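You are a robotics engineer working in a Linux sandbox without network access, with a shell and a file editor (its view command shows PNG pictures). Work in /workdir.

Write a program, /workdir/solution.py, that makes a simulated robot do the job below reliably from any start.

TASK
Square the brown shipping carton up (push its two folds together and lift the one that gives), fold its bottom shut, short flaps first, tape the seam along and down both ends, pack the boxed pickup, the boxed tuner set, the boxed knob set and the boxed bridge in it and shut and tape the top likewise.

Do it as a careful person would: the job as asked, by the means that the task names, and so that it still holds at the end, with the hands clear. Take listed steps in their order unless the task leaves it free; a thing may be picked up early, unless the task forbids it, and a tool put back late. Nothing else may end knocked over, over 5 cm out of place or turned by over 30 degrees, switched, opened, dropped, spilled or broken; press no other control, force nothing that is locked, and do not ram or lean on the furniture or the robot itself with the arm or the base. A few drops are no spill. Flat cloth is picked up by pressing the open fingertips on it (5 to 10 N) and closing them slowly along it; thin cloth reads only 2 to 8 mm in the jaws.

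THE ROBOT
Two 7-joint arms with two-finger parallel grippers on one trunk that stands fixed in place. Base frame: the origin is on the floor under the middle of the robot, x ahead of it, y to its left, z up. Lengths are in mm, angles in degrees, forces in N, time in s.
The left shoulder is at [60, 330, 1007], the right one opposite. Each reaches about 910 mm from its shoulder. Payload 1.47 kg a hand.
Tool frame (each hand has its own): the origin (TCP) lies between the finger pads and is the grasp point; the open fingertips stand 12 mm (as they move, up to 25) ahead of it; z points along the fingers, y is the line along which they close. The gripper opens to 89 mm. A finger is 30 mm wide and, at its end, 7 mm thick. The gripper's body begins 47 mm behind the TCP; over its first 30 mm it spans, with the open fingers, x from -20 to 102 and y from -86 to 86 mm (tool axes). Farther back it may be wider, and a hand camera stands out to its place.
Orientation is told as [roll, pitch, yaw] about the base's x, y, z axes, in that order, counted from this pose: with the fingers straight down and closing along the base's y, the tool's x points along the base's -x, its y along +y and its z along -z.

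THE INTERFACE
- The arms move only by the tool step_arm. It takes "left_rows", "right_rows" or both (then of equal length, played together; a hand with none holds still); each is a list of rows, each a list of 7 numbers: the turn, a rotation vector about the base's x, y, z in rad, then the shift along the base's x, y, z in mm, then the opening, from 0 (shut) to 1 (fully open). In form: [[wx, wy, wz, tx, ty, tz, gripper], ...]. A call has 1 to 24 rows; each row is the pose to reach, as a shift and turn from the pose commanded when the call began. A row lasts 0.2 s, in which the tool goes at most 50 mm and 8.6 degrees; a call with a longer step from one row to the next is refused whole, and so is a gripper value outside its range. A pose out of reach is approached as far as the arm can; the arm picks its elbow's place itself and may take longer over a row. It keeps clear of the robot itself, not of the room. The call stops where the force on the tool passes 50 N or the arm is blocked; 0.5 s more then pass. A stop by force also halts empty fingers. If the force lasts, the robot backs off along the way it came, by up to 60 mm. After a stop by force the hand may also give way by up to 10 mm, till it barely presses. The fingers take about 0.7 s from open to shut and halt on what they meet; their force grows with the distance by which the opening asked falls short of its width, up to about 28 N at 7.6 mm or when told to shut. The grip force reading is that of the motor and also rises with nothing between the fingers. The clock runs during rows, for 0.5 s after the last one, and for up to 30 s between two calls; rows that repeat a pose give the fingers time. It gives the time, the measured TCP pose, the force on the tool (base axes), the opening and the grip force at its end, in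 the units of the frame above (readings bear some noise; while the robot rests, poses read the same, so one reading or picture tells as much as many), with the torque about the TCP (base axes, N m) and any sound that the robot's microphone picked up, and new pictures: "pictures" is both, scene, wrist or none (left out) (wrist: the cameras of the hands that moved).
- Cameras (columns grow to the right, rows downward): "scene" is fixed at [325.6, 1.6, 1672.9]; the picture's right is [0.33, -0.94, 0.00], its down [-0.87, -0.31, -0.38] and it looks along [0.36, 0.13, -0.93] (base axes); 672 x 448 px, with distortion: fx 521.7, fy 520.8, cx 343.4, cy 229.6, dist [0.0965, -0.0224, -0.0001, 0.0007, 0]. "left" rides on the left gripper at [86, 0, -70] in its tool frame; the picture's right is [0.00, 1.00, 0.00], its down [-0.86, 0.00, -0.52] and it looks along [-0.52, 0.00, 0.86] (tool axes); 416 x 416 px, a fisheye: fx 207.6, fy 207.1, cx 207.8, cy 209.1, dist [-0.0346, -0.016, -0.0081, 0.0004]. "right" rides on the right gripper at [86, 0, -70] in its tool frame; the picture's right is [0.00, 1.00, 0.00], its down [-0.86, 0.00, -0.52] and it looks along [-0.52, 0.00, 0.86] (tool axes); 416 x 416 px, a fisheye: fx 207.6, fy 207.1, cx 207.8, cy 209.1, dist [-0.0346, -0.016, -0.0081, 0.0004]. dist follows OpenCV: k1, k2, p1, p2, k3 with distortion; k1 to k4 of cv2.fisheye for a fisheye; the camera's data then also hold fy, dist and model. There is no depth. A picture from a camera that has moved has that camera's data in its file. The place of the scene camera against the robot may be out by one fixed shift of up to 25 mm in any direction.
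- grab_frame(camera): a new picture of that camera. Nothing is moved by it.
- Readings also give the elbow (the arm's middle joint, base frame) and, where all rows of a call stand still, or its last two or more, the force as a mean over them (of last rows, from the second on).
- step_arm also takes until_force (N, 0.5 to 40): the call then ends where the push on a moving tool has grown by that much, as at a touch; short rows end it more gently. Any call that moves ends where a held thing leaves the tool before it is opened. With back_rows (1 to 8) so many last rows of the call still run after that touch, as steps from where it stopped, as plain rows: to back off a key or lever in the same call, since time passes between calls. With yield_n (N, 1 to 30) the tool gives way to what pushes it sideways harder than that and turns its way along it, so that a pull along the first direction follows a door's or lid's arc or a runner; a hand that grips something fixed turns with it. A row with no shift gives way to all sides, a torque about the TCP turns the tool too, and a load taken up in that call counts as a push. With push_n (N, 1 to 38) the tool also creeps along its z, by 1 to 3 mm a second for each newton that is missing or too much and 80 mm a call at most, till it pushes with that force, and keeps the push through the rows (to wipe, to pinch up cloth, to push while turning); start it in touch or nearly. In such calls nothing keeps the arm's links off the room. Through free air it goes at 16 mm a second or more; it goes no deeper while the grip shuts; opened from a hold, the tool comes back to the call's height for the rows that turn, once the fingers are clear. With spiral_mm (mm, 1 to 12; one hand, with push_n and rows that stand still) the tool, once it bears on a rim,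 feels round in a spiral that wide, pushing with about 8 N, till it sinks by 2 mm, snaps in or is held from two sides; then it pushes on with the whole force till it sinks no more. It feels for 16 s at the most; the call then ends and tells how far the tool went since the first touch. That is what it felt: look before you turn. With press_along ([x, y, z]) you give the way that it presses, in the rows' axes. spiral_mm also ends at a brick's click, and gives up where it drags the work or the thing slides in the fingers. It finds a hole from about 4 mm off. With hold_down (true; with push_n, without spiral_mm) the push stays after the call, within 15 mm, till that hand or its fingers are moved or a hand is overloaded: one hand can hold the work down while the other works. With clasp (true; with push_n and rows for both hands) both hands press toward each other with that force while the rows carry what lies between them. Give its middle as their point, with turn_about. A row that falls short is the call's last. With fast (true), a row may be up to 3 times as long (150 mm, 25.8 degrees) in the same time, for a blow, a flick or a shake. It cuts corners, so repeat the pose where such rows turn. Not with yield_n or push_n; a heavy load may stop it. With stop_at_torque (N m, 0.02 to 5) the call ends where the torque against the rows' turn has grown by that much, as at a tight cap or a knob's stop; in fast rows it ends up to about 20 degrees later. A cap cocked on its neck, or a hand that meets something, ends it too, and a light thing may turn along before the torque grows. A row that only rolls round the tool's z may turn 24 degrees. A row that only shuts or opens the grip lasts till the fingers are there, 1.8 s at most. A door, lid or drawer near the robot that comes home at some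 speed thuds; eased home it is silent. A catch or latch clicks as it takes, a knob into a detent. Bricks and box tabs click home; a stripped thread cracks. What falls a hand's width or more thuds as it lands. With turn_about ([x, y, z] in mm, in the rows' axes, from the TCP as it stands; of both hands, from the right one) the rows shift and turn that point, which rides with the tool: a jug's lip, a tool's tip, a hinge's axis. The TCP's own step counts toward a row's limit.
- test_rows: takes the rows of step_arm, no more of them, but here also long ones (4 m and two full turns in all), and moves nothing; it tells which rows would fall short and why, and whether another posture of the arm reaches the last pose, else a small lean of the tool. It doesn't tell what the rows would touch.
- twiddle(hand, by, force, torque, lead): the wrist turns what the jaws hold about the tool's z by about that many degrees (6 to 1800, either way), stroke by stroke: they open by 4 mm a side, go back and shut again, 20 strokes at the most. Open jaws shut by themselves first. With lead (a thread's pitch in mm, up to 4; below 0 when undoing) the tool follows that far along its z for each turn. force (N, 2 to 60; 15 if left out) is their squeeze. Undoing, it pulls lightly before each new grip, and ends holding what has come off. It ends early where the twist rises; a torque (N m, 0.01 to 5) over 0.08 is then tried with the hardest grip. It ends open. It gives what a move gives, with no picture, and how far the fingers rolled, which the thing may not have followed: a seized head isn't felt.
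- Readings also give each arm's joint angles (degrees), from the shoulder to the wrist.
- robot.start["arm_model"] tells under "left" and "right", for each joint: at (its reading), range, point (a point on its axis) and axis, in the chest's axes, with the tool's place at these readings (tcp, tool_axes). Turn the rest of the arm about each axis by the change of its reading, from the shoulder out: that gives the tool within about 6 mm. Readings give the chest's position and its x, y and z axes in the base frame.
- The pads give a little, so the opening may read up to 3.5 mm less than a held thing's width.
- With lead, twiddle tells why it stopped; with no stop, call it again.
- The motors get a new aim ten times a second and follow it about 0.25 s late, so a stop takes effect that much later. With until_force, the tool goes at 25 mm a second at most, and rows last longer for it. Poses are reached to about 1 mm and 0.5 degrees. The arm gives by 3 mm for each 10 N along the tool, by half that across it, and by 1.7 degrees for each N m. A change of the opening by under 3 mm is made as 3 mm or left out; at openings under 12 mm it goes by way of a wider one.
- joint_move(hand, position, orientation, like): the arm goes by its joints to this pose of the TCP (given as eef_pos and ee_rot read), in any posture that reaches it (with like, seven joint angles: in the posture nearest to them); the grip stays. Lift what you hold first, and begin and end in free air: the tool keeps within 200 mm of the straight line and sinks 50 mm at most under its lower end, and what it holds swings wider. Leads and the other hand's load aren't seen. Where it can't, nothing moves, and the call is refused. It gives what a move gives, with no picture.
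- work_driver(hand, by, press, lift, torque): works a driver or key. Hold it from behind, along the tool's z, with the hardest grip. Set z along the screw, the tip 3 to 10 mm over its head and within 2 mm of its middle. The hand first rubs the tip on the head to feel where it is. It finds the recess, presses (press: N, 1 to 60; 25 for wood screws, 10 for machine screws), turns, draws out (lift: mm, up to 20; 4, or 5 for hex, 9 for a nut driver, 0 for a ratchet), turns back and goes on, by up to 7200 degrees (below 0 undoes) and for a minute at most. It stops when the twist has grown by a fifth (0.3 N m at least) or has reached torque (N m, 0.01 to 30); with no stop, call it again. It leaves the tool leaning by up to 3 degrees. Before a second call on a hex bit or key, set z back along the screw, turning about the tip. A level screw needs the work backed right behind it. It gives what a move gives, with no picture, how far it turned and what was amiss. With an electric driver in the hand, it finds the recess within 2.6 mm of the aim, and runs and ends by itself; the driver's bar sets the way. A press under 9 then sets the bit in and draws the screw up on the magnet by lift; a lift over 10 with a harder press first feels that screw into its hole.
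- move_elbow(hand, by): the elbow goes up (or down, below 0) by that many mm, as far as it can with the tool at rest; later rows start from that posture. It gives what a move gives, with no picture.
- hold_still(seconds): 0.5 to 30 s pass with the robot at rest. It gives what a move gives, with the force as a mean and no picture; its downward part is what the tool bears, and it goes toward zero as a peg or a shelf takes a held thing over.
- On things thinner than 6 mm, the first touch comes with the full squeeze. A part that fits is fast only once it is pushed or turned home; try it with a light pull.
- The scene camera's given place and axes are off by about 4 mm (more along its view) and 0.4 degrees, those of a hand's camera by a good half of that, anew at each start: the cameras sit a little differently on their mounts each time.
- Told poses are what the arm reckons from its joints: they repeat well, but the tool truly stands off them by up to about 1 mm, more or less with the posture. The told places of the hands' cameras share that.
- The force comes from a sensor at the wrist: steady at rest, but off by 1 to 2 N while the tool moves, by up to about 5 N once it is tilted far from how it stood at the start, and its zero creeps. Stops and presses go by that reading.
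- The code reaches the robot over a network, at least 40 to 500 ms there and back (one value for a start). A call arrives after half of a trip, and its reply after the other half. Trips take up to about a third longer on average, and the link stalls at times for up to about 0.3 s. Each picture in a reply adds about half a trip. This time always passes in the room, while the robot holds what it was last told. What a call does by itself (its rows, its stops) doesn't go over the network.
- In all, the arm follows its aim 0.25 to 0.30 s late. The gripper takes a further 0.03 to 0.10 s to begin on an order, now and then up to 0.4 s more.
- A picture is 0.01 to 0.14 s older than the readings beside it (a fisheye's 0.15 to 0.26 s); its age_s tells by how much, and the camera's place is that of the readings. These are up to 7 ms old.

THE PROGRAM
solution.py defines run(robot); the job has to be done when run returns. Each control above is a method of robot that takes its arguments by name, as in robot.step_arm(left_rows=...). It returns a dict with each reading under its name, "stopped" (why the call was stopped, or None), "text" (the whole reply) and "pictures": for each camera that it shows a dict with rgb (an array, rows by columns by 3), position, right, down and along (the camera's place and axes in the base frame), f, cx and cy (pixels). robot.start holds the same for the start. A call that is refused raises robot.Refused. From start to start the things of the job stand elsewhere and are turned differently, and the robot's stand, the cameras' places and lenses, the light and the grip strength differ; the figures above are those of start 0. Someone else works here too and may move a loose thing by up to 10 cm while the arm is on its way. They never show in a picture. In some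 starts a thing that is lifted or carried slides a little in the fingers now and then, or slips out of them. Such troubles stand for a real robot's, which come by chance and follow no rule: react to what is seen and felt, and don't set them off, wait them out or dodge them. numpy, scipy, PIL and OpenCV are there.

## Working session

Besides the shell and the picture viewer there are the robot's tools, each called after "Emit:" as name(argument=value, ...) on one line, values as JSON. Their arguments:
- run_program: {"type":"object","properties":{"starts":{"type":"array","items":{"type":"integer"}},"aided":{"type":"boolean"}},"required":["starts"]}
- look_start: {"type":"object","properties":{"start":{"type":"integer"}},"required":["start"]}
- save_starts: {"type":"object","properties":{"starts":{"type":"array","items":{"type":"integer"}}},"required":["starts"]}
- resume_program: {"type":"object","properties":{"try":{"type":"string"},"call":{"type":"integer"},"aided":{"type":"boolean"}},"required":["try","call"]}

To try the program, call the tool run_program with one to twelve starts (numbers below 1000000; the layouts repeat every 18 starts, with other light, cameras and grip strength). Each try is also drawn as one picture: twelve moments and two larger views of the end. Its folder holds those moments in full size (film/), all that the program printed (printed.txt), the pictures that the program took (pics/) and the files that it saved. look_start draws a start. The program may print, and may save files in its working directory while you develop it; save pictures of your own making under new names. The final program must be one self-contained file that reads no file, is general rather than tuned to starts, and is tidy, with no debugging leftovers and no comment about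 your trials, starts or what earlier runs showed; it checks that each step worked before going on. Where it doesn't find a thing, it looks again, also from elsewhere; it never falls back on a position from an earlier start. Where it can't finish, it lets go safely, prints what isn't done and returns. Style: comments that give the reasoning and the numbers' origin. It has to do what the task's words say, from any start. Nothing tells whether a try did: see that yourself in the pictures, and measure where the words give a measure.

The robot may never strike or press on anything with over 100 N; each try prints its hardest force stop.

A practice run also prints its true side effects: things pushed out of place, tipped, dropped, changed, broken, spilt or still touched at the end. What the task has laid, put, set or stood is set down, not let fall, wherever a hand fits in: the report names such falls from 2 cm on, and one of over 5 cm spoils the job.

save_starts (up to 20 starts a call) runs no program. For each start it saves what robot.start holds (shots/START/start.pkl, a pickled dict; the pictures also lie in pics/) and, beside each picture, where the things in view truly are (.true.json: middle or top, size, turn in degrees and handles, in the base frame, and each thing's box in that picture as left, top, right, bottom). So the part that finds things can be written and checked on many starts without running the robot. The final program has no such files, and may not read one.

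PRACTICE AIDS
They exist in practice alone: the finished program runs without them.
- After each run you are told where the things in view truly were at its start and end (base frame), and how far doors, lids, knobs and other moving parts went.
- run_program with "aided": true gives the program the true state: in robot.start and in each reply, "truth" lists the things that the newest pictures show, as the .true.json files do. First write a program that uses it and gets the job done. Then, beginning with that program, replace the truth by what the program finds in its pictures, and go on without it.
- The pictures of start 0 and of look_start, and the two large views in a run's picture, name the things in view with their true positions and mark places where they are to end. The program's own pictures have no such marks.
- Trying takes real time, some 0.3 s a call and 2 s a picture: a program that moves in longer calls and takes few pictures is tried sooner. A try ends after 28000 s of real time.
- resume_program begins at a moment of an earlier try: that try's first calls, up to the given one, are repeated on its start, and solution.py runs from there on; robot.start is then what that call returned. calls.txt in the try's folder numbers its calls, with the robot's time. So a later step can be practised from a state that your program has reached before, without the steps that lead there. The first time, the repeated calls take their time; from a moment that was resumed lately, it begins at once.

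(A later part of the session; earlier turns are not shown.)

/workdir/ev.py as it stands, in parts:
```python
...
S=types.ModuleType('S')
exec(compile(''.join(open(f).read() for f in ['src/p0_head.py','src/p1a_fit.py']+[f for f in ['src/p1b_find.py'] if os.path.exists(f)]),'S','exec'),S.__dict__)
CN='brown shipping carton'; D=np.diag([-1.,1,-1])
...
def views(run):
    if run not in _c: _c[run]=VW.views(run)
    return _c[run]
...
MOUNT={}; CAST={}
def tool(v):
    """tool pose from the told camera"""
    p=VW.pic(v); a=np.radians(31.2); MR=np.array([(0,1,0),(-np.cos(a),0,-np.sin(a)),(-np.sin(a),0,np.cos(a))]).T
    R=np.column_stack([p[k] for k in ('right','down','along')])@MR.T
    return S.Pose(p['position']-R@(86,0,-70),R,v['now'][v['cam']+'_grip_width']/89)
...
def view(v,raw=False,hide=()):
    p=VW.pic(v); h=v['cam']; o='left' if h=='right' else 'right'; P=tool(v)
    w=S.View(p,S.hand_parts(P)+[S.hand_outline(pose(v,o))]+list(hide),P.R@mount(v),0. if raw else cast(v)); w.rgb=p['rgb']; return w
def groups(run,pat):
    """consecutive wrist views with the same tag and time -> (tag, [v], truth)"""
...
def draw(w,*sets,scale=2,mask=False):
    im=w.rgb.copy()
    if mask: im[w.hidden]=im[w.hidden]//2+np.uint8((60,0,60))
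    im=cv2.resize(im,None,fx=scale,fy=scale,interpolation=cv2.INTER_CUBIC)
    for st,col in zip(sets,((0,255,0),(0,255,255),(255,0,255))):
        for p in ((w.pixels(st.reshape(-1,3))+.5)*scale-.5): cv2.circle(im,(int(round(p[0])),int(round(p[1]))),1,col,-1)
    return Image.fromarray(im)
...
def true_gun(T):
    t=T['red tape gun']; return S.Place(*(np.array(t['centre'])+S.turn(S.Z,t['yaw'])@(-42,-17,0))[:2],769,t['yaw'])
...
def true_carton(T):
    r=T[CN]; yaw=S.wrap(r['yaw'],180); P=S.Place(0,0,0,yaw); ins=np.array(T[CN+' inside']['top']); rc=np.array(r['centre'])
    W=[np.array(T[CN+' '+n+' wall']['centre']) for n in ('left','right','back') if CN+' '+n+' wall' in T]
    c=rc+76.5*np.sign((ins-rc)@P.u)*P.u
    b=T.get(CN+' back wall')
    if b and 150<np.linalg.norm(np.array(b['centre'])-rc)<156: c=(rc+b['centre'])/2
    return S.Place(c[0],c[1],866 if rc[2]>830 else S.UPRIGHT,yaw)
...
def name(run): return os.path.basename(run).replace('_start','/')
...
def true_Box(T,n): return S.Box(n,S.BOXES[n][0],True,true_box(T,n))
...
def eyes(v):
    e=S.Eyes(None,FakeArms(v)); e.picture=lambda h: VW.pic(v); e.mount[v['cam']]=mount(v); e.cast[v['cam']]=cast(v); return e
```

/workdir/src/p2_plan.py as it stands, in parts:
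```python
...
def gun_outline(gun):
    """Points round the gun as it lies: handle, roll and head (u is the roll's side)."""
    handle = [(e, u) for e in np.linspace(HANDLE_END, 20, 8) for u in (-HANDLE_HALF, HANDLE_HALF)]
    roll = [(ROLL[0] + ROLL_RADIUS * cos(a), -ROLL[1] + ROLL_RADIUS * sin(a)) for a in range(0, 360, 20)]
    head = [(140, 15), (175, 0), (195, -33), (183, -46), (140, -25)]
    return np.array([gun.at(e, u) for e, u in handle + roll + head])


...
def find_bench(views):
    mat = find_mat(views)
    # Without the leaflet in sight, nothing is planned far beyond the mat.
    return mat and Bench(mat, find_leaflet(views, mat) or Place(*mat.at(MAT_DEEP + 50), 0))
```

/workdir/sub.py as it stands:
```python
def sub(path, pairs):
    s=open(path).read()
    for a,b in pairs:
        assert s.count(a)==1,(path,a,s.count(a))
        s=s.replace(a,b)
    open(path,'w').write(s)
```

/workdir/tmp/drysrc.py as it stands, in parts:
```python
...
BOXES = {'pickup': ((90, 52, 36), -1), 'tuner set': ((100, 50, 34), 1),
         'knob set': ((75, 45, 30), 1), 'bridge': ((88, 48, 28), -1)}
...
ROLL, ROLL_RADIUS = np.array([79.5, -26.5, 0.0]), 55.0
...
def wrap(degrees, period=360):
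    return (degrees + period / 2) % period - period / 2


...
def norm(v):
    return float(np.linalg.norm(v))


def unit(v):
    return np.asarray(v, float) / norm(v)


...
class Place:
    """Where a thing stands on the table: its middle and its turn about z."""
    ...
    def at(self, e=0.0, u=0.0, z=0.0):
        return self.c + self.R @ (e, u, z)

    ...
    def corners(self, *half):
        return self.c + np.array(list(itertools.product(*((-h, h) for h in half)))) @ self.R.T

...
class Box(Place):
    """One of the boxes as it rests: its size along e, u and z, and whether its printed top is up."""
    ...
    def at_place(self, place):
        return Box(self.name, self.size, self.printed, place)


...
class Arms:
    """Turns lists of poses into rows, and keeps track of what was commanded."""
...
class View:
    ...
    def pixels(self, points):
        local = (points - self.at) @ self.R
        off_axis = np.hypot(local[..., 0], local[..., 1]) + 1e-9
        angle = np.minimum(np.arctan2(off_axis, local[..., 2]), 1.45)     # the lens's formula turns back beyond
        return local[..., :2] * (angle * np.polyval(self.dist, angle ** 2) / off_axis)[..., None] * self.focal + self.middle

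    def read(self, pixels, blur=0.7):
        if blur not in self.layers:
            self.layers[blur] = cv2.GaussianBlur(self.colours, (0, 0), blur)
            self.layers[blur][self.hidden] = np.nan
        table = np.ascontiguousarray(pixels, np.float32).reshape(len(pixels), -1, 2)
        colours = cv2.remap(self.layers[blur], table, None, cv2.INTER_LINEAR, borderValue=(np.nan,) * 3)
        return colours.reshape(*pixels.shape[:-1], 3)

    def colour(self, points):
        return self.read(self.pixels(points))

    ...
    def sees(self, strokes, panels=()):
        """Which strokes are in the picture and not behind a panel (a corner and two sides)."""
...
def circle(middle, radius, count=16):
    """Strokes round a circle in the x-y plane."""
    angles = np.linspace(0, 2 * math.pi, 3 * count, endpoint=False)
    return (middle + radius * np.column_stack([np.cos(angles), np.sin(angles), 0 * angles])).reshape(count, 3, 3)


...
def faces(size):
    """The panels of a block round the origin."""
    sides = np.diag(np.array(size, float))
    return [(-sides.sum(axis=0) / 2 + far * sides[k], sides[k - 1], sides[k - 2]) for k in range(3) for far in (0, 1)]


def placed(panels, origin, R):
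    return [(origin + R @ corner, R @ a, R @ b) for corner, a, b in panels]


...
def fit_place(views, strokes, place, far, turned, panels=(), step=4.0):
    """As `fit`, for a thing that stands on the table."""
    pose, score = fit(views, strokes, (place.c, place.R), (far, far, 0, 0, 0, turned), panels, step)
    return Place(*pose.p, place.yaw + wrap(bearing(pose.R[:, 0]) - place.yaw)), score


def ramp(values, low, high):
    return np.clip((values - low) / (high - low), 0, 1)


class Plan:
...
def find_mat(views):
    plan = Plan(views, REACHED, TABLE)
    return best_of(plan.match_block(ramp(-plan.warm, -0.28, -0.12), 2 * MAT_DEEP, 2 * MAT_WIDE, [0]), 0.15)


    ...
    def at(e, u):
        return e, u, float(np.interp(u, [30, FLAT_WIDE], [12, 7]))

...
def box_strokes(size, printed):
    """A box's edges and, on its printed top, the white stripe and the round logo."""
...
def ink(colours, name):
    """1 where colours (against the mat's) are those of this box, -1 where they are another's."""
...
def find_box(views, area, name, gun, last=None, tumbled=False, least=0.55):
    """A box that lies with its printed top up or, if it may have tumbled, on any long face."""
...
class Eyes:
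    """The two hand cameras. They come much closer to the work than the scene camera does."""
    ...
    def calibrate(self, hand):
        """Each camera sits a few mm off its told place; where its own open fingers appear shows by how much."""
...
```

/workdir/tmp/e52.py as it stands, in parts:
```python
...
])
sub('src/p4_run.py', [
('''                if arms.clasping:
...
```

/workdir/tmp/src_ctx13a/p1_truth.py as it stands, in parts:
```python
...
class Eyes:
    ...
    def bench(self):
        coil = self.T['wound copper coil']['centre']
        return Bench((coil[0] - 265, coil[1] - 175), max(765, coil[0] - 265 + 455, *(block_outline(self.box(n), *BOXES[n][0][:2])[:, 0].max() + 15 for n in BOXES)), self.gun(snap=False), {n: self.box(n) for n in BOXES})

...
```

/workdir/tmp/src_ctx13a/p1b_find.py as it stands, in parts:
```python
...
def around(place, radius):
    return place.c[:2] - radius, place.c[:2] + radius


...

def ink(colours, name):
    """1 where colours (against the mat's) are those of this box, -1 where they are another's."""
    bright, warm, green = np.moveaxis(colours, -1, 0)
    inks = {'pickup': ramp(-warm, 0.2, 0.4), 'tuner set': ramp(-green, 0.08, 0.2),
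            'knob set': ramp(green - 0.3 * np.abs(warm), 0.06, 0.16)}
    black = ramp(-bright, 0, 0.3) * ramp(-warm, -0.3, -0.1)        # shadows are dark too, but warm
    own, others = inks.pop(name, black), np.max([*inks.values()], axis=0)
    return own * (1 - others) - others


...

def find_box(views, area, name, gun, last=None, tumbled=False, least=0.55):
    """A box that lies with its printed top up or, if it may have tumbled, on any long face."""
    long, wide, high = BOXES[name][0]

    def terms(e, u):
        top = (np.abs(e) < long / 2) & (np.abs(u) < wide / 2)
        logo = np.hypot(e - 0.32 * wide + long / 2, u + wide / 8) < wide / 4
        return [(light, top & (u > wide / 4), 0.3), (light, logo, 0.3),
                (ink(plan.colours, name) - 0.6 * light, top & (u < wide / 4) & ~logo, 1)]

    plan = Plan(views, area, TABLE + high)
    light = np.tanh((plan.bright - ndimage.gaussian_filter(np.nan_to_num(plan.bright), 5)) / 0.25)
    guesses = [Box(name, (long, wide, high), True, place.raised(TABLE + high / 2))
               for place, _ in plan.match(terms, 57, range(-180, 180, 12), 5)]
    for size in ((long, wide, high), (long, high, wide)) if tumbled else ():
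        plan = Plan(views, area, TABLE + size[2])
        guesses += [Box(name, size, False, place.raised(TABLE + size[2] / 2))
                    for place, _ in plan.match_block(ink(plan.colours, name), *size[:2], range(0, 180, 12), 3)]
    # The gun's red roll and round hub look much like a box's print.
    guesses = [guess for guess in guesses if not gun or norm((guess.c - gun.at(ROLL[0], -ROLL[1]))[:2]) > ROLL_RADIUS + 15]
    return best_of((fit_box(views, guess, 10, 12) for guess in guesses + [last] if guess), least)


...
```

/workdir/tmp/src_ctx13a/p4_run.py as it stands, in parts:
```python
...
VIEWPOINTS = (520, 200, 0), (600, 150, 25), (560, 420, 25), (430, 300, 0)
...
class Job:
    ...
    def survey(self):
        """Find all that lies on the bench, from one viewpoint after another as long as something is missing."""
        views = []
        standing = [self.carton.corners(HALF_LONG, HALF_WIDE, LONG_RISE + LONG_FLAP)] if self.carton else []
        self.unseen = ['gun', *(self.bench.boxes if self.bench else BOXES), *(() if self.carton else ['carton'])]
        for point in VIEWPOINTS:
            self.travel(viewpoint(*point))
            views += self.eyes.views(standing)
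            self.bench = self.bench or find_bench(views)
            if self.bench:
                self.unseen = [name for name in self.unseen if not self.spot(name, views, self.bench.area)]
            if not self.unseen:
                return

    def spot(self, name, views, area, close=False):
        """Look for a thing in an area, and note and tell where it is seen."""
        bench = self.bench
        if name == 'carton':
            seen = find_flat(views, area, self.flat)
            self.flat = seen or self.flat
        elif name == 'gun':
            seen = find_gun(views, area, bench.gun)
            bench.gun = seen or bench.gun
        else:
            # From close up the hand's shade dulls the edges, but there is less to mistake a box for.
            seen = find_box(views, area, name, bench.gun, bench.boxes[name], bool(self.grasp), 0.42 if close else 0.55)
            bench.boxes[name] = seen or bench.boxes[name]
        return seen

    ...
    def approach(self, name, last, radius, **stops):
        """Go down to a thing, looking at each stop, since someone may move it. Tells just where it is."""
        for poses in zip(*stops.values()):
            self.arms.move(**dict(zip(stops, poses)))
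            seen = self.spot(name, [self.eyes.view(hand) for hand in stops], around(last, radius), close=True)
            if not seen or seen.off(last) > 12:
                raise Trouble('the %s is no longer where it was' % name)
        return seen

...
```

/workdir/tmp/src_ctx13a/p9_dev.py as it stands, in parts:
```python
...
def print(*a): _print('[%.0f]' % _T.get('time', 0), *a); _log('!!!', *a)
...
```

```bash
cd /workdir
cat > tmp/sh.py <<'EOF'
"""saved starts as views"""
from ev import *
import json, warnings; warnings.simplefilter('ignore')
class Rb:
    def __init__(s,st): s.start=st
    def grab_frame(s,camera): return s.start
def load(n):
    st=pickle.load(open(f'shots/{n}/start.pkl','rb')); r=Rb(st); arms=S.Arms(r); e=S.Eyes(r,arms)
    for h in S.HANDS: e.calibrate(h)
    T={}
    for c in ('scene','left','right'):
        j=json.load(open(f'shots/{n}/pics/000_{c}.true.json'))
        for t in (j if isinstance(j,list) else j['things']): T[t['name']]=t
    ws=e.views()
    for w,h in zip(ws,S.HANDS): w.rgb=st['pictures'][h]['rgb']
    return ws,T
if __name__=='__main__':
    ims=[]
    for n in map(int,sys.argv[1:]):
        ws,T=load(n); ims+=[Image.fromarray(w.rgb) for w in ws]; print(n,[k for k in T if 'carton ' not in k][:9])
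    W=Image.new('RGB',(416*4,416*((len(ims)+3)//4)))
    for i,im in enumerate(ims): W.paste(im,(416*(i%4),416*(i//4)))
    W.save('tmp/a.png')
EOF
PYTHONPATH=tmp ./py tmp/sh.py 200 201 202 203 204 205; cat py
```

```text
#!/bin/bash
cd /workdir; PYTHONPATH=/workdir:$PYTHONPATH OMP_NUM_THREADS=1 OPENBLAS_NUM_THREADS=1 python3 "$@"Traceback (most recent call last):
  File "/workdir/tmp/sh.py", line 2, in <module>
    from ev import *
  File "/workdir/ev.py", line 2, in <module>
    import sys, glob, re, time, types, pickle, os, numpy as np, cv2
ModuleNotFoundError: No module named 'cv2'
```

View /workdir/tmp/a.png

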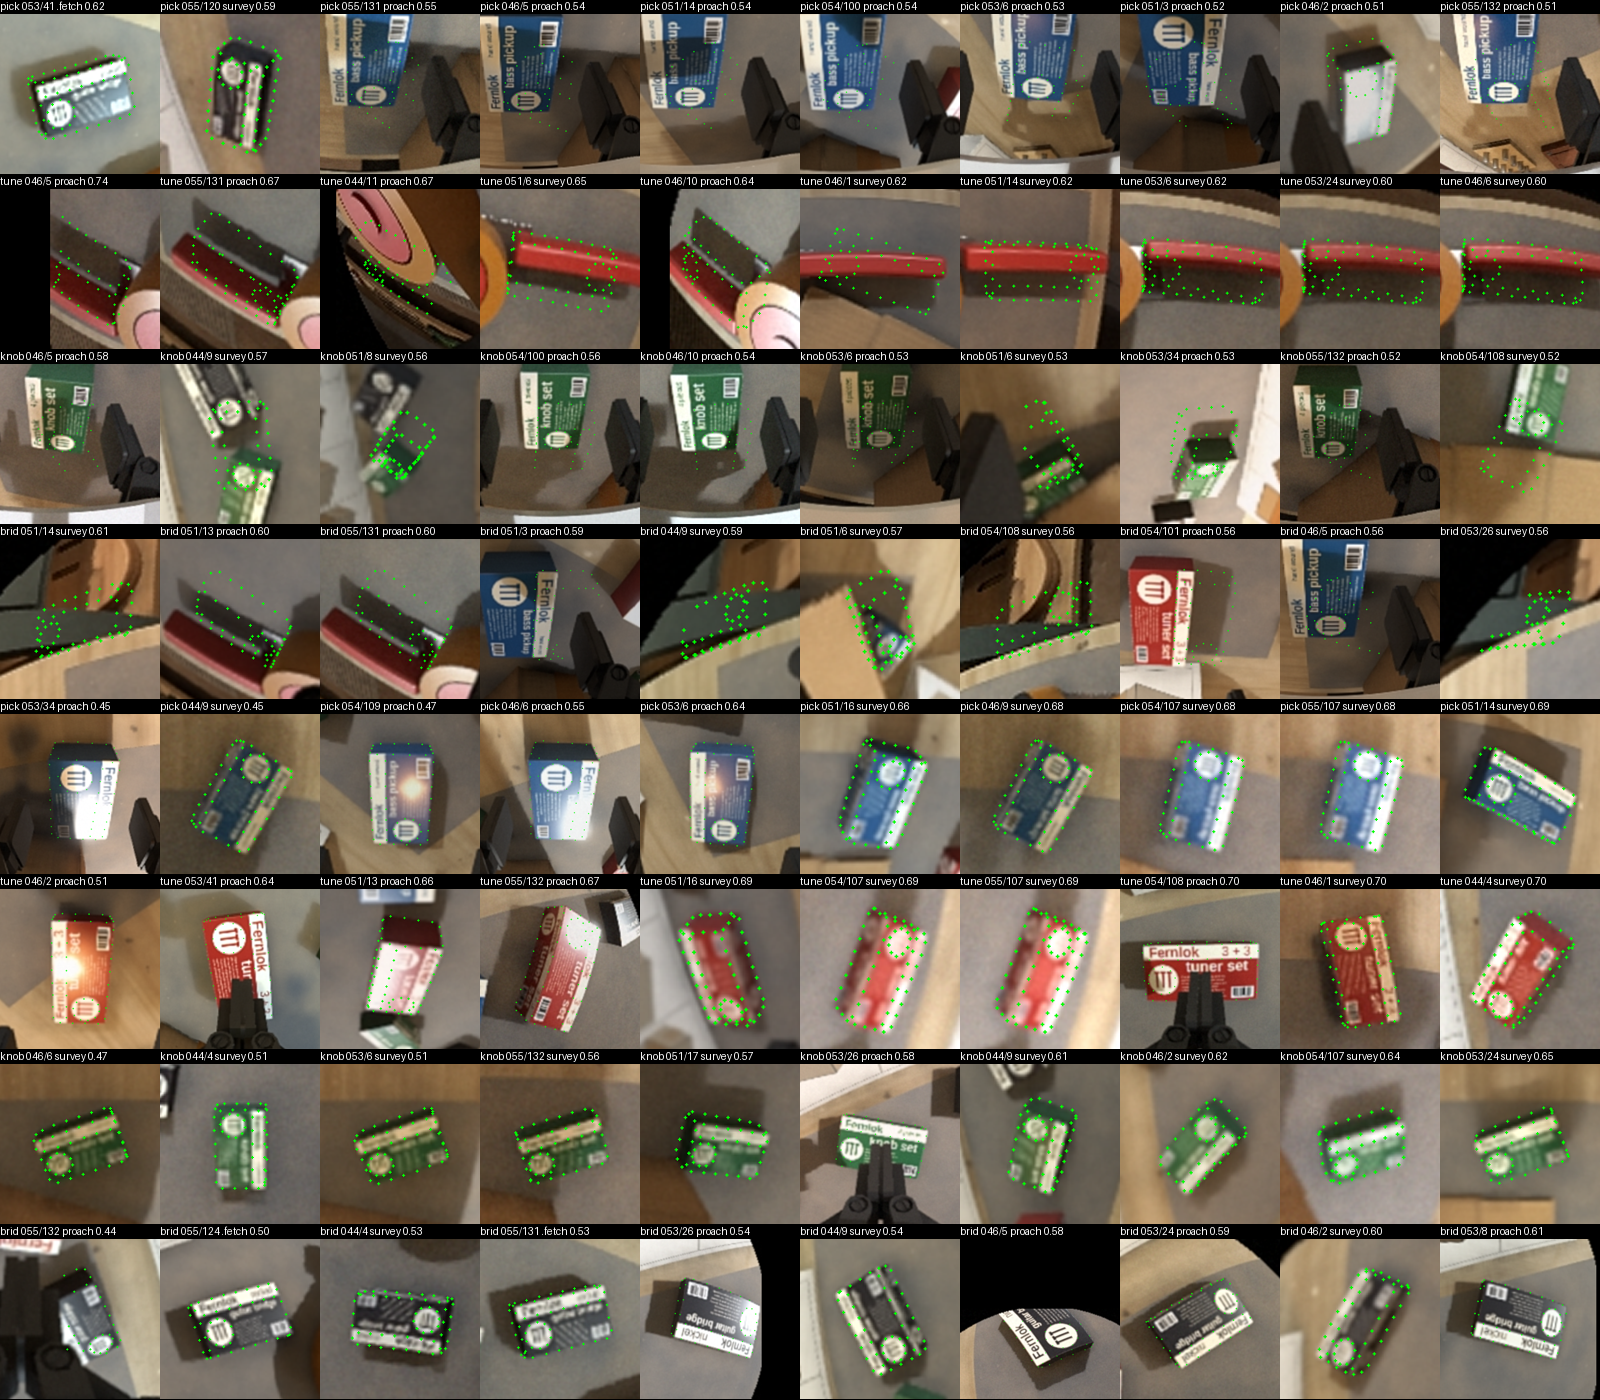

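```bash
cd /workdir && ./py tmp/sh.py 200 201 202 203 204 205
```

```text
200 ['boxed pickup', 'boxed tuner set', 'boxed knob set', 'boxed bridge', 'red tape gun']
201 ['boxed pickup', 'boxed tuner set', 'boxed knob set', 'boxed bridge', 'wound copper coil', 'flat ceramic magnet', 'steel pole piece']
202 ['brown shipping carton', 'boxed pickup', 'boxed tuner set', 'boxed knob set', 'boxed bridge', 'red tape gun', 'wound copper coil']
203 ['boxed pickup', 'boxed tuner set', 'boxed knob set', 'boxed bridge', 'wound copper coil', 'flat ceramic magnet']
204 ['boxed pickup', 'boxed tuner set', 'boxed knob set', 'boxed bridge', 'red tape gun', 'wound copper coil', 'flat ceramic magnet']
205 ['boxed pickup', 'boxed tuner set', 'boxed knob set', 'boxed bridge', 'wound copper coil', 'flat ceramic magnet', 'red tape gun']
```

```bash
cd /workdir && cat > tmp/ds.py <<'EOF'
"""all groups of views with truth: G[i]=(name,tag,views(),T,N)"""
import sys; sys.path.insert(0,'/workdir/tmp')
from ev import *
import sh, lay, warnings; warnings.simplefilter('ignore')
DS,M,C=pickle.load(open('tmp/ds.pkl','rb')); MOUNT.update(M); CAST.update(C)
GUN={}
for run,tag,vs,N,T in DS:
    if tag=='wake.survey' and 'red tape gun' in T: GUN[int(run.split('start')[1])%18]=T['red tape gun']
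def keys():
    K=[]; cnt={}
    for i,(run,tag,vs,N,T) in enumerate(DS):
        if 'red tape gun' not in T: continue
        if not [n for n in S.BOXES if 'boxed '+n in N and N['boxed '+n]['centre'][2]<760]: continue
        if 'approach' in tag and (i//2)%2: continue
        if tag=='_ach.survey':
            cnt[run]=cnt.get(run,0)+1
            if cnt[run]>3 or name(run) in('044/4','044/9'): continue
        K.append(i)
    return K+['s%d'%n for n in range(200,260)]+['s%d'%n for n in range(18)]
def get(k):
    if isinstance(k,str):
        n=int(k[1:]); ws,T=sh.load(n); T.setdefault('red tape gun',GUN.get(n%18)); return k,'shot.survey',ws,T,T,None
    run,tag,vs,N,T=DS[k]; hide=[]
    if tag=='_ach.survey' and CN in T and T[CN]['centre'][2]>780 and CN+' inside' in T:
        hide=[true_carton(T).corners(S.HALF_LONG,S.HALF_WIDE,S.LONG_RISE+S.LONG_FLAP)]
    return name(run),tag,[view(v,hide=hide) for v in vs],T,N,tool(vs[0]).p
EOF
cat > tmp/t63.py <<'EOF'
from ds import *
k=int(sys.argv[1]); R={}
old={**pickle.load(open('tmp/fits0.pkl','rb')),**pickle.load(open('tmp/fits1.pkl','rb'))}
def fit_box(views, rough, far, turned):
    place, score = S.fit_place(views, S.box_strokes(rough.size, rough.printed), rough, far, turned, S.faces(rough.size), 2.5)
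    return (*place.c,place.yaw), score
S.fit_box=fit_box; best=S.best_of
for i in keys()[k::2]:
    if not isinstance(i,str) and 'survey' not in DS[i][1]:
        for n in S.BOXES: R[i,n]=old[i,n]
        continue
    S.best_of=best
    nm,tag,ws,T,N,p=get(i)
    mat=S.find_mat(ws); area=S.find_bench(ws).area if mat and tag!='_ach.survey' else ((300,-480),(900,480))
    S.best_of=lambda fits,least: list(fits)
    for n in S.BOXES: R[i,n]=S.find_box(ws,area,n,T['red tape gun'] and true_gun(T))
pickle.dump(R,open(f'tmp/fitsb{k}.pkl','wb'))
EOF
time (./py tmp/t63.py 0 & ./py tmp/t63.py 1; wait)
cat > tmp/t64.py <<'EOF'
"""colours of top and sides for every cached candidate"""
from ds import *
R={**pickle.load(open('tmp/fitsb0.pkl','rb')),**pickle.load(open('tmp/fitsb1.pkl','rb'))}
rows=[]; present=[]
for i in keys():
    nm,tag,ws,T,N,p=get(i)
    B={n:T['boxed '+n] for n in S.BOXES if 'boxed '+n in T}; gun=T['red tape gun'] and true_gun(T)
    for n in S.BOXES:
        if n in B and B[n]['centre'][2]<760 and 'survey' in tag: present.append((i,n,nm,tag))
        for pl,sc in R[i,n]:
            if sc<.3: continue
            b=S.Box(n,S.BOXES[n][0],True,S.Place(*pl)); l,wd,h=b.size
            lab='clutter'
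            for m,t in B.items():
                d=np.linalg.norm((np.array(t['centre'])-b.c)[:2])
                if d<45 and t['centre'][2]<760 and 'boxed '+m in N: lab=m if m!=n else 'true' if d<9 and abs(S.wrap(t['yaw']-b.yaw))<8 else 'off'
                elif d<80 and lab=='clutter' and t['centre'][2]>=760 : lab='packed'
            top=np.array([b.at(e*l,u*wd,h/2) for e in np.linspace(-0.15,0.4,8) for u in (-0.3,-0.15,0,0.15)])
            stripe=np.array([b.at(e*l,u*wd,h/2) for e in np.linspace(-0.42,0.42,8) for u in (.33,.42)])
            logo=b.c+(S.circle((0.32*wd-l/2,-wd/8,h/2),wd/6,4).reshape(-1,3))@b.R.T
            sides=[]
            for w in ws:
                pts=[]
                for c,a,bb in S.placed(S.faces(b.size)[:4],b.c,b.R):
                    mid=c+(a+bb)/2; nrm=S.unit(mid-b.c)
                    if nrm@S.unit(w.at-mid)>0.3: pts+=[c+x*a+y*bb for x in (.3,.43,.57,.7) for y in (.3,.43,.57,.7)]
                sides.append(w.colour(np.array(pts)) if pts else np.zeros((0,3)))
            rows.append(dict(i=i,run=nm,tag=tag,n=n,lab=lab,edge=sc,tops=[w.colour(top) for w in ws],stripe=[w.colour(stripe) for w in ws],logo=[w.colour(logo) for w in ws],sides=sides,pl=pl,
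                             gun=((b.c-gun.c)@gun.R)[:2] if gun else np.array([999,999])))
pickle.dump((rows,present),open('tmp/rows.pkl','wb')); print(len(rows))
EOF
./py tmp/t64.py
```

```text
Traceback (most recent call last):
  File "/workdir/tmp/t63.py", line 14, in <module>
    mat=S.find_mat(ws); area=S.find_bench(ws).area if mat and tag!='_ach.survey' else ((300,-480),(900,480))
                             ^^^^^^^^^^^^
AttributeError: module 'S' has no attribute 'find_bench'
Traceback (most recent call last):
  File "/workdir/tmp/t63.py", line 14, in <module>
    mat=S.find_mat(ws); area=S.find_bench(ws).area if mat and tag!='_ach.survey' else ((300,-480),(900,480))
                             ^^^^^^^^^^^^
AttributeError: module 'S' has no attribute 'find_bench'

real	0m0.592s
user	0m1.067s
sys	0m0.085s
Traceback (most recent call last):
  File "/workdir/tmp/t64.py", line 3, in <module>
    R={**pickle.load(open('tmp/fitsb0.pkl','rb')),**pickle.load(open('tmp/fitsb1.pkl','rb'))}
                     ~~~~^^^^^^^^^^^^^^^^^^^^^^^
FileNotFoundError: [Errno 2] No such file or directory: 'tmp/fitsb0.pkl'
```

```bash
cd /workdir && sed -i "s#\[f for f in \['src/p1b_find.py'\] if#[f for f in ['src/p1b_find.py','src/p2_plan.py','src/p3_steps.py'] if#" ev.py && time (./py tmp/t63.py 0 & ./py tmp/t63.py 1; wait) && ./py tmp/t64.py
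```

```text
6061
real	3m5.359s
user	6m4.273s
sys	0m2.390s
```

```bash
cd /workdir && cat > tmp/t66.py <<'EOF'
from ev import *
import warnings, collections; warnings.simplefilter('ignore')
rows,present=pickle.load(open('tmp/rows.pkl','rb')); ramp=S.ramp
def old(r):
    d=np.nan_to_num([S.ink(c,r['n']) for c in r['tops']]).mean(axis=1); return r['edge']+0.1*d[np.abs(d).argmax()]
def inks(c,b0=.2,b1=.4):
    b,w,g=np.moveaxis(c,-1,0)
    return np.nan_to_num([ramp(-w,b0,b1),ramp(-g,.08,.2),ramp(g-.3*np.abs(w),.06,.16)])
IDX={n:i for i,n in enumerate(S.BOXES)}
def printed(r):
    v=[min(np.nanmean(s[:,0]),np.nanmean(l[:,0]))-np.nanmean(t[:,0]) for s,l,t in zip(r['stripe'],r['logo'],r['tops'])]
    v=[x for x in v if np.isfinite(x)]
    return max(v) if v else 0
def ongun(r,k=32):
    e,u=r['gun']; return -130<e<40 and abs(u)<k
def mk(b0=.2,b1=.4,lo=0,hi=.5,pen=.3,pw=.15,p0=0,p1=.4):
    def f(r):
        F=np.max([inks(c,b0,b1).mean(axis=1) for c in r['tops']+r['sides'] if len(c)],axis=0); i=IDX[r['n']]
        own=ramp(F[i],lo,hi) if i<3 else 1-ramp(F.max(),1-hi,1-lo)
        return r['edge']+0.1-pen*(1-own)-pw*(1-ramp(printed(r),p0,p1))
    return f
def report(nm,f,verbose=0,L=(.55,.42)):
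    print('==',nm)
    for mode,least in zip(('survey','close'),L):
        for n in S.BOXES:
            G=collections.defaultdict(list)
            for r in rows:
                if r['n']==n and ('survey' in r['tag'])==(mode=='survey'): G[r['i']].append((f(r),r))
            tr=[];ob=[];cl=[];mg=[];wrong=[]
            for i,c in G.items():
                t=max([s for s,r in c if r['lab']=='true'],default=None)
                o=max([(s,r['lab'],r['run'],i) for s,r in c if r['lab'] in S.BOXES],default=(0,))
                k=max([(s,r['lab'],r['run'],i) for s,r in c if r['lab'] in('clutter','off')],default=(0,))
                if t: tr.append((t,c[0][1]['run'],i)); mg.append((t-max(o[0],k[0]),c[0][1]['run'],i))
                if max(o[0],k[0])>max(least,t or 0) and mode=='survey' and (i,n) in {p[:2] for p in present}: wrong.append(max(o,k))
                ob.append(o); cl.append(k)
            tr.sort(); ob.sort(reverse=True); cl.sort(reverse=True); mg.sort()
            fm=lambda L,k=3:' '.join('%.2f'%x[0] for x in L[:k])
            miss=sum(1 for p in present if p[1]==n)-len(tr) if mode=='survey' else '-'
            print(f'{mode:6} {n:9} n{len(tr):3} miss {miss:>2} low {sum(t[0]<least for t in tr):2} [{fm(tr)}] box {sum(o[0]>least for o in ob):3} [{fm(ob)}] clut {sum(o[0]>least for o in cl):3} [{fm(cl)}] margin [{fm(mg)}] WRONG {len(wrong)}')
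            if verbose and wrong: print('      ',[(round(x[0],2),*x[1:]) for x in wrong[:6]])
if __name__=='__main__':
    report('old',old,1)
    report('new',mk(),1)
    for lab in ('true','clutter','off'):
        print(lab,np.percentile([printed(r) for r in rows if r['lab']==lab and r['edge']>.42],[0,1,3,10,25,50,75,90,99]).round(2))
EOF
./py tmp/t66.py
```

```text
== old
survey pickup    n166 miss  3 low  0 [0.58 0.64 0.66] box  18 [0.58 0.58 0.58] clut  24 [0.63 0.61 0.60] margin [0.06 0.11 0.11] WRONG 0
survey tuner set n143 miss 29 low  0 [0.62 0.62 0.64] box   0 [0.49 0.00 0.00] clut  94 [0.67 0.66 0.66] margin [-0.02 -0.00 0.02] WRONG 23
       [(np.float32(0.56), 'clutter', '051/6', 270), (np.float32(0.56), 'clutter', '051/6', 272), (np.float32(0.66), 'clutter', 's203', 's203'), (np.float32(0.59), 'clutter', 's204', 's204'), (np.float32(0.66), 'clutter', 's205', 's205'), (np.float32(0.62), 'clutter', 's208', 's208')]
survey knob set  n173 miss 15 low  1 [0.55 0.55 0.57] box  88 [0.69 0.68 0.67] clut  24 [0.63 0.62 0.61] margin [-0.03 -0.02 -0.02] WRONG 12
       [(np.float32(0.69), 'bridge', '055/116', 599), (np.float32(0.67), 'bridge', '055/116', 600), (np.float32(0.67), 'bridge', '055/116', 605), (np.float32(0.67), 'bridge', '055/116', 606), (np.float32(0.67), 'bridge', '055/116', 607), (np.float32(0.58), 'bridge', 's203', 's203')]
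survey bridge    n154 miss 37 low  0 [0.56 0.57 0.57] box   0 [0.52 0.47 0.46] clut  36 [0.68 0.67 0.66] margin [-0.11 -0.06 -0.05] WRONG 19
       [(np.float32(0.62), 'clutter', 's204', 's204'), (np.float32(0.55), 'clutter', 's206', 's206'), (np.float32(0.68), 'clutter', 's208', 's208'), (np.float32(0.58), 'clutter', 's209', 's209'), (np.float32(0.63), 'clutter', 's214', 's214'), (np.float32(0.61), 'off', 's216', 's216')]
close  pickup    n 46 miss  - low  0 [0.47 0.52 0.67] box  83 [0.57 0.57 0.57] clut  40 [0.57 0.55 0.55] margin [0.12 0.23 0.23] WRONG 0
close  tuner set n119 miss  - low  0 [0.64 0.65 0.65] box  43 [0.54 0.54 0.52] clut 126 [0.74 0.71 0.68] margin [0.15 0.19 0.19] WRONG 0
close  knob set  n123 miss  - low  0 [0.57 0.57 0.59] box 102 [0.68 0.67 0.66] clut  80 [0.58 0.58 0.58] margin [0.02 0.04 0.05] WRONG 0
close  bridge    n102 miss  - low  0 [0.56 0.56 0.59] box  24 [0.55 0.55 0.54] clut 108 [0.63 0.59 0.59] margin [0.11 0.12 0.12] WRONG 0
== new
survey pickup    n166 miss  3 low  0 [0.60 0.62 0.64] box   2 [0.59 0.57 0.55] clut   3 [0.58 0.58 0.56] margin [0.15 0.16 0.16] WRONG 0
survey tuner set n143 miss 29 low  0 [0.62 0.62 0.63] box   0 [0.29 0.00 0.00] clut  76 [0.67 0.66 0.66] margin [0.01 0.01 0.02] WRONG 21
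       [(np.float32(0.65), 'clutter', 's203', 's203'), (np.float32(0.59), 'clutter', 's204', 's204'), (np.float32(0.64), 'clutter', 's205', 's205'), (np.float32(0.62), 'clutter', 's208', 's208'), (np.float32(0.6), 'clutter', 's210', 's210'), (np.float32(0.59), 'clutter', 's216', 's216')]
survey knob set  n173 miss 15 low  2 [0.49 0.51 0.55] box   0 [0.49 0.48 0.47] clut   4 [0.58 0.57 0.56] margin [-0.05 0.04 0.05] WRONG 0
survey bridge    n154 miss 37 low  0 [0.61 0.61 0.61] box   0 [0.45 0.45 0.44] clut   8 [0.67 0.60 0.58] margin [0.07 0.08 0.09] WRONG 2
       [(np.float32(0.67), 'off', 's216', 's216'), (np.float32(0.56), 'off', 's254', 's254')]
close  pickup    n 46 miss  - low  1 [0.39 0.45 0.49] box   4 [0.58 0.57 0.55] clut  11 [0.52 0.48 0.46] margin [0.26 0.28 0.29] WRONG 0
close  tuner set n119 miss  - low  0 [0.46 0.64 0.64] box   0 [0.35 0.34 0.32] clut  53 [0.65 0.60 0.59] margin [0.20 0.21 0.21] WRONG 0
close  knob set  n123 miss  - low  0 [0.58 0.60 0.62] box  39 [0.49 0.47 0.46] clut  34 [0.58 0.55 0.54] margin [0.14 0.16 0.18] WRONG 0
close  bridge    n102 miss  - low  0 [0.62 0.63 0.64] box  10 [0.60 0.59 0.55] clut  84 [0.67 0.60 0.57] margin [0.17 0.18 0.18] WRONG 0
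true [0.11 0.22 0.27 0.37 0.46 0.57 0.7  0.81 0.91]
clutter [-0.74 -0.46 -0.37 -0.19 -0.03  0.2   0.48  0.64  1.07]
off [-1.16 -0.75 -0.58 -0.38 -0.21 -0.03  0.2   0.39  0.8 ]
```

```bash
cd /workdir && cat > tmp/t67.py <<'EOF'
import sys; sys.path.insert(0,'tmp')
from t66 import *
import ds
from PIL import ImageDraw
def sheet(sets,f):
    W=Image.new('RGB',(160*10,185*len(sets))); d=ImageDraw.Draw(W)
    for y,L in enumerate(sets):
        seen=set(); x=0
        for r in L:
            if r['run'] in seen: continue
            seen.add(r['run']); ws=ds.get(r['i'])[2]; b=S.Box(r['n'],S.BOXES[r['n']][0],True,S.Place(*r['pl']))
            st0=b.c+S.box_strokes(b.size,True)@b.R.T; pan=S.placed(S.faces(b.size),b.c,b.R)
            w=max(ws,key=lambda w:w.sees(st0,pan).sum()/np.linalg.norm(w.at-b.c)**.5); st=st0[w.sees(st0,pan)]
            im=draw(w,st[:,1],scale=2) if len(st) else Image.fromarray(w.rgb).resize((832,832)); p=w.pixels(b.c)*2; h=max(60,2*208*75/np.linalg.norm(w.at-b.c))
            W.paste(im.crop((int(p[0]-h),int(p[1]-h),int(p[0]+h),int(p[1]+h))).resize((160,160)),(160*x,185*y+24))
            d.text((160*x,185*y),f"{r['n'][:4]} {r['run']} {r['lab'][:4]} {f(r):.2f}\n n{[int(w.sees(st0,pan).sum()) for w in ws]} g{r['gun'].round()}",fill='white'); x+=1
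            if x==10: break
    W.save('tmp/a.png')
if __name__=='__main__':
    f=mk()
    for r in rows: r['s']=f(r)
    sets=[sorted((r for r in rows if r['n']==n and 'survey' in r['tag'] and r['lab'] not in('packed','true') and not ongun(r,20)),key=lambda r:-r['s']) for n in S.BOXES]
    sheet(sets,f)
EOF
./py tmp/t67.py
```

```text
(no output)
```

View /workdir/tmp/a.png

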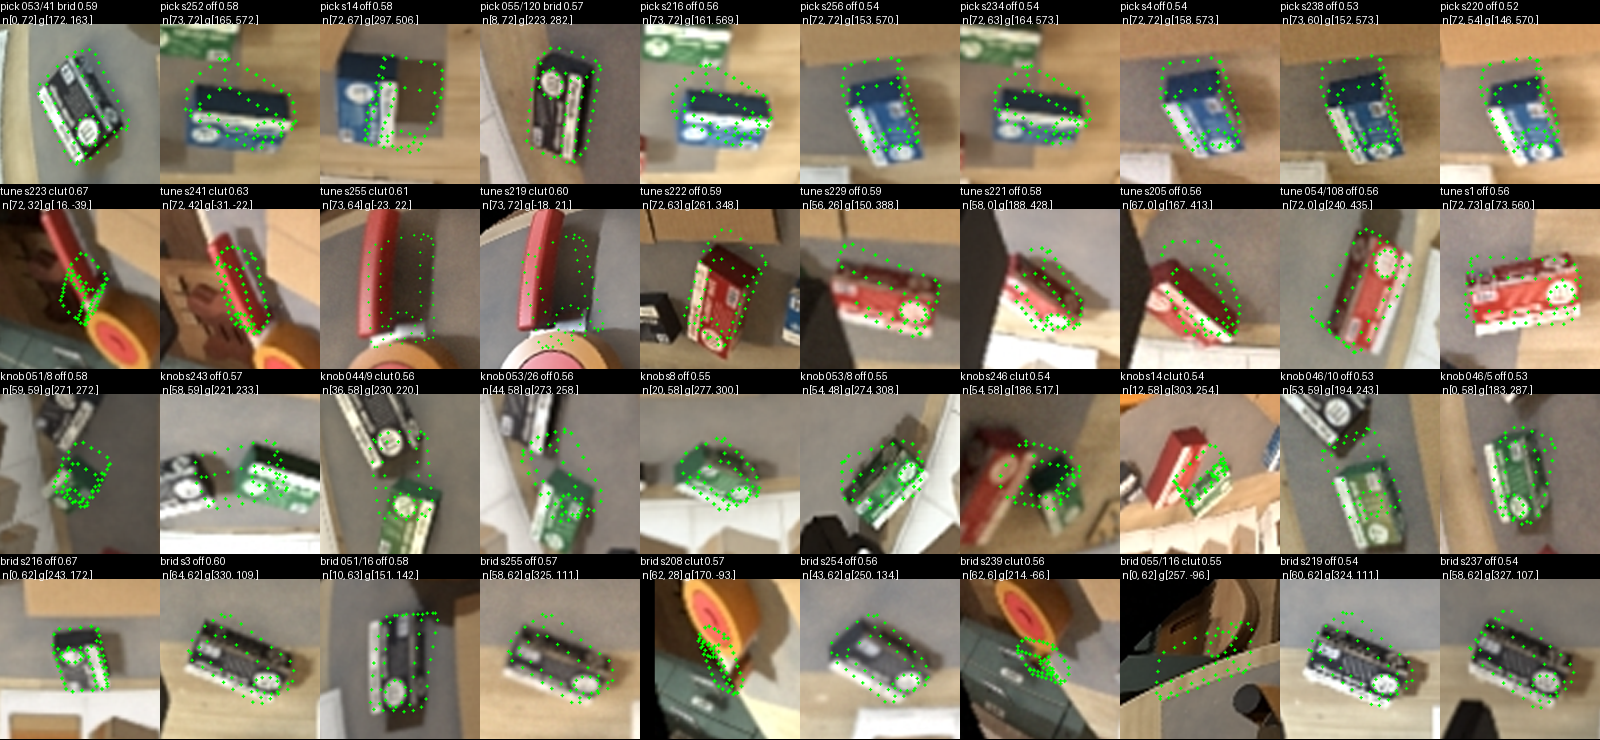

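```bash
cd /workdir && cat > tmp/x2.py <<'EOF'
from sub import sub
s=open('src/p1b_find.py').read()
a=s.index('def ink(colours, name):'); b=s.index('def find_box(')
s=s[:a]+'''def inks(colours):
    """How far colours (against the mat's) are those of the blue, the red and the green box, from 0 to 1."""
    _, warm, green = np.moveaxis(colours, -1, 0)
    return {'pickup': ramp(-warm, 0.2, 0.4), 'tuner set': ramp(-green, 0.08, 0.2),
            'knob set': ramp(green - 0.3 * np.abs(warm), 0.06, 0.16)}


def ink(colours, name):
    """1 where colours are those of this box, -1 where they are another's."""
    bright, warm, _ = np.moveaxis(colours, -1, 0)
    black = ramp(-bright, 0, 0.3) * ramp(-warm, -0.3, -0.1)        # shadows are dark too, but warm
    shown = inks(colours)
    own, others = shown.pop(name, black), np.max([*shown.values()], axis=0)
    return own * (1 - others) - others


def dyed(views, box):
    """How clearly a box's ink shows on any of its faces, since glare may wash one out. The black box shows none."""
    shares = np.linspace(0.25, 0.75, 5)
    points = np.array([[corner + i * a + j * b for i in shares for j in shares]
                       for corner, a, b in placed(faces(box.size), box.c, box.R)])
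    shown = {name: np.nan_to_num(part).mean(axis=-1).max()
             for name, part in inks(np.array([view.colour(points) for view in views])).items()}
    return ramp(shown[box.name], 0, 0.5) if box.name in shown else 1 - ramp(max(shown.values()), 0.5, 1)


def marked(views, box):
    """How clearly the stripe and the logo stand out from a box's top; a plain top has to be all ink."""
    long, wide, high = box.size
    along = np.linspace(-1, 1, 8)
    parts = ([box.at((0.125 + 0.275 * e) * long, u * wide, high / 2) for e in along for u in (-0.3, -0.15, 0, 0.15)],
             [box.at(0.42 * e * long, u * wide, high / 2) for e in along for u in (0.33, 0.42)],
             box.c + circle((0.32 * wide - long / 2, -wide / 8, high / 2), wide / 6, 4).reshape(-1, 3) @ box.R.T)
    ground, stripe, logo = (np.ma.masked_invalid([view.colour(np.array(part)) for view in views]).mean(axis=1) for part in parts)
    clearness = (np.minimum(stripe, logo) - ground)[:, 0] / 0.4 if box.printed else ink(ground, box.name)
    return np.clip(clearness.filled(0).max(), 0, 1)


def fit_box(views, rough, far, turned):
    """(box, score) near a rough guess. Edges alone would not tell one box from another, or from a shadow."""
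    place, score = fit_place(views, box_strokes(rough.size, rough.printed), rough, far, turned, faces(rough.size), 2.5)
    box = rough.at_place(place)
    return box, 0.7 * score + 0.2 * dyed(views, box) + 0.1 * marked(views, box)


'''+s[b:]
open('src/p1b_find.py','w').write(s)
EOF
./py tmp/x2.py
cat > tmp/t68.py <<'EOF'
import sys; sys.path.insert(0,'tmp')
import t66, ds
from t66 import *
last=None
for r in rows:
    if r['i']!=last: last=r['i']; ws=ds.get(last)[2]
    b=S.Box(r['n'],S.BOXES[r['n']][0],True,S.Place(*r['pl']))
    r['dyed'],r['marked']=S.dyed(ws,b),S.marked(ws,b)
pickle.dump((rows,present),open('tmp/rows.pkl','wb'))
f=lambda r:(.7*r['edge']+.2*r['dyed']+.1*r['marked'])*(not ongun(r,42))
report('src',f,1,(.65,.44))
print('true near handle',sorted((round(abs(r['gun'][1])),r['run']) for r in rows if r['lab']=='true' and -150<r['gun'][0]<60)[:5])
EOF
time ./py tmp/t68.py
```

```text
== src
survey pickup    n166 miss  3 low  0 [0.65 0.66 0.68] box   0 [0.62 0.62 0.61] clut   0 [0.64 0.64 0.62] margin [0.11 0.11 0.11] WRONG 0
survey tuner set n143 miss 29 low  0 [0.66 0.67 0.67] box   0 [0.44 0.00 0.00] clut   0 [0.64 0.64 0.63] margin [0.10 0.11 0.11] WRONG 0
survey knob set  n173 miss 15 low 12 [0.58 0.59 0.62] box   0 [0.58 0.58 0.57] clut   0 [0.64 0.63 0.63] margin [-0.03 0.02 0.03] WRONG 0
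survey bridge    n154 miss 37 low  1 [0.63 0.66 0.66] box   0 [0.53 0.53 0.50] clut   2 [0.70 0.65 0.63] margin [0.05 0.05 0.06] WRONG 1
       [(np.float64(0.7), 'off', 's216', 's216')]
close  pickup    n 46 miss  - low  0 [0.58 0.60 0.71] box  46 [0.65 0.64 0.63] clut  45 [0.59 0.57 0.56] margin [0.21 0.21 0.23] WRONG 0
close  tuner set n119 miss  - low  0 [0.61 0.63 0.66] box  16 [0.48 0.48 0.46] clut 132 [0.64 0.63 0.62] margin [0.09 0.12 0.14] WRONG 0
close  knob set  n123 miss  - low  0 [0.56 0.65 0.67] box  95 [0.58 0.57 0.56] clut 117 [0.64 0.62 0.61] margin [0.10 0.11 0.11] WRONG 0
close  bridge    n102 miss  - low  0 [0.60 0.67 0.67] box  17 [0.65 0.64 0.56] clut 182 [0.65 0.63 0.62] margin [0.12 0.12 0.12] WRONG 0
true near handle [(232, 's256'), (233, '053/22'), (233, 's202'), (233, 's220'), (233, 's4')]
real	0m22.941s
user	0m22.512s
sys	0m0.424s
```

```bash
cd /workdir && cat > tmp/x3.py <<'EOF'
from sub import sub
sub('src/p1b_find.py',[
("def find_box(views, area, name, gun, last=None, tumbled=False, least=0.55):","def find_box(views, area, name, gun, last, tumbled, least):"),
('''    # The gun's red roll and round hub look much like a box's print.
    guesses = [guess for guess in guesses if not gun or norm((guess.c - gun.at(ROLL[0], -ROLL[1]))[:2]) > ROLL_RADIUS + 15]
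''','''    # The gun's red handle and round hub look much like a box's print.
    guesses = [guess for guess in guesses if not gun or np.linalg.norm((gun_outline(gun) - guess.c)[:, :2], axis=1).min() > 30
               and norm((guess.c - gun.at(ROLL[0], -ROLL[1]))[:2]) > ROLL_RADIUS]
'''),
])
sub('src/p4_run.py',[
('''                self.unseen = [name for name in self.unseen if not self.spot(name, views, self.bench.area)]
''','''                # A doubtful match counts only once all the views are in.
                least = 0.6 if point is VIEWPOINTS[-1] else 0.65
                self.unseen = [name for name in self.unseen if not self.spot(name, views, self.bench.area, least)]
'''),
('''    def spot(self, name, views, area, close=False):
        """Look for a thing in an area, and note and tell where it is seen."""''',
'''    def spot(self, name, views, area, least=0.65):
        """Look for a thing in an area, and note and tell where it is seen. `least` is the score asked of a box."""'''),
('''            # From close up the hand's shade dulls the edges, but there is less to mistake a box for.
            seen = find_box(views, area, name, bench.gun, bench.boxes[name], bool(self.grasp), 0.42 if close else 0.55)
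''','''            seen = find_box(views, area, name, bench.gun, bench.boxes[name], bool(self.grasp), least)
'''),
('''            seen = self.spot(name, [self.eyes.view(hand) for hand in stops], around(last, radius), close=True)
''','''            # From close up the hand's shade dulls the edges, but a match counts only at the thing's last place.
            seen = self.spot(name, [self.eyes.view(hand) for hand in stops], around(last, radius), 0.5)
'''),
])
EOF
./py tmp/x3.py
cat > tmp/t69.py <<'EOF'
"""packed views, tumbled surveys"""
from ds import *
if sys.argv[1]=='p':
  out=[]
  for run in [r for r in RUNS if int(r.split("/")[-1][:3]) in (46,51,53,54,55)]:
    done=set()
    for tag,vs,T in groups(run,r'_ach\.packed'):
        N={}
        for v in vs: N.update(v['T'])
        new=[n for n in S.BOXES if 'boxed '+n in N and N['boxed '+n]['centre'][2]>761 and n not in done]
        if not new: continue
        n=new[0]; done.add(n); b=true_Box(N,n)
        v=min(vs,key=lambda v:np.linalg.norm(tool(v).p[:2]-b.c[:2])); w=[view(v)]
        box,sc=S.fit_box(w,b,15,15); d,m=S.dyed(w,box),S.marked(w,box)
        # absent: the box under it seen with this model 30 higher
        up=[k for k in S.BOXES if k not in done and S.BOXES[k][1]==S.BOXES[n][1]]
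        fs=max(S.fit_box(w,S.Box(up[0],S.BOXES[up[0]][0],True,S.Place(*(b.c+32*S.Z),b.yaw+h)),15,15)[1] for h in(0,180)) if up else 0
        out.append((round(sc,2),n,name(run),round(d,2),round(m,2),round(fs,2)))
  out.sort(); print(len(out)); [print(*o) for o in out[:12]]; print('absent',sorted(o[-1] for o in out)[-6:])
else:
  for run in ('044_start4','046_start5','046_start6','051_start17','054_start107','051_start6','055_start116'):
    run='/workdir/runs/'+run; G=groups(run,r'_ach\.survey'); acc=[]; cnt=0
    for tag,vs,T in G:
        first=abs(tool(vs[0]).p[0]-520)<5
        hide=[true_carton(T).corners(S.HALF_LONG,S.HALF_WIDE,S.LONG_RISE+S.LONG_FLAP)] if CN in T and T[CN]['centre'][2]>780 else []
        if first: acc=[]; cnt+=1
        acc+=[view(v,hide=hide) for v in vs]
        if cnt>(1 if '044' in run or '116' in run or '051_start6' in run else 4) or len(acc) not in (2,8): continue
        o=''
        for n in S.BOXES:
            keep=S.best_of; S.best_of=lambda f,l:list(f); F=S.find_box(acc,((300,-480),(900,480)),n,true_gun(T),None,True,0); S.best_of=keep
            t=T['boxed '+n]; near=lambda b:np.linalg.norm((b.c-t['centre'])[:2])<40 and t['centre'][2]<765
            a=max([f for f in F if near(f[0])],key=lambda f:f[1],default=None); b=max([f for f in F if not near(f[0])],key=lambda f:f[1])
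            o+=' | %s %s /%.2f%s'%(n[:4],a and '%.2f%s e%.0f t%d'%(a[1],'P' if a[0].printed else 'T',np.linalg.norm((a[0].c-t['centre'])[:2]),t['tilt']),b[1],'P' if b[0].printed else 'T')
        print(name(run),len(acc),o)
EOF
time (./py tmp/t69.py p > tmp/o1.txt & ./py tmp/t69.py t; wait; cat tmp/o1.txt)
```

```text
150
0.66 knob set 054/107 1.0 0.02 0
0.68 knob set 051/16 1.0 0.0 0
0.69 knob set 046/2 1.0 0.0 0
0.69 knob set 054/109 1.0 0.0 0
0.69 tuner set 054/110 1.0 0.0 0.47
0.7 knob set 046/5 1.0 0.04 0
0.7 knob set 051/17 1.0 0.16 0
0.7 knob set 054/100 1.0 0.0 0
0.7 knob set 054/105 1.0 0.0 0
0.7 knob set 054/110 1.0 0.04 0
0.7 knob set 055/107 1.0 0.24 0
0.7 tuner set 046/10 1.0 0.0 0.46
absent [np.float64(0.79), np.float64(0.79), np.float64(0.79), np.float64(0.8), np.float64(0.8), np.float64(0.8)]Traceback (most recent call last):
  File "/workdir/tmp/t69.py", line 33, in <module>
    a=max([f for f in F if near(f[0])],key=lambda f:f[1],default=None); b=max([f for f in F if not near(f[0])],key=lambda f:f[1])
                                                                          ~~~^^^^^^^^^^^^^^^^^^^^^^^^^^^^^^^^^^^^^^^^^^^^^^^^^^^^
ValueError: max() iterable argument is empty

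real	0m19.595s
user	0m20.786s
sys	0m0.887s
```

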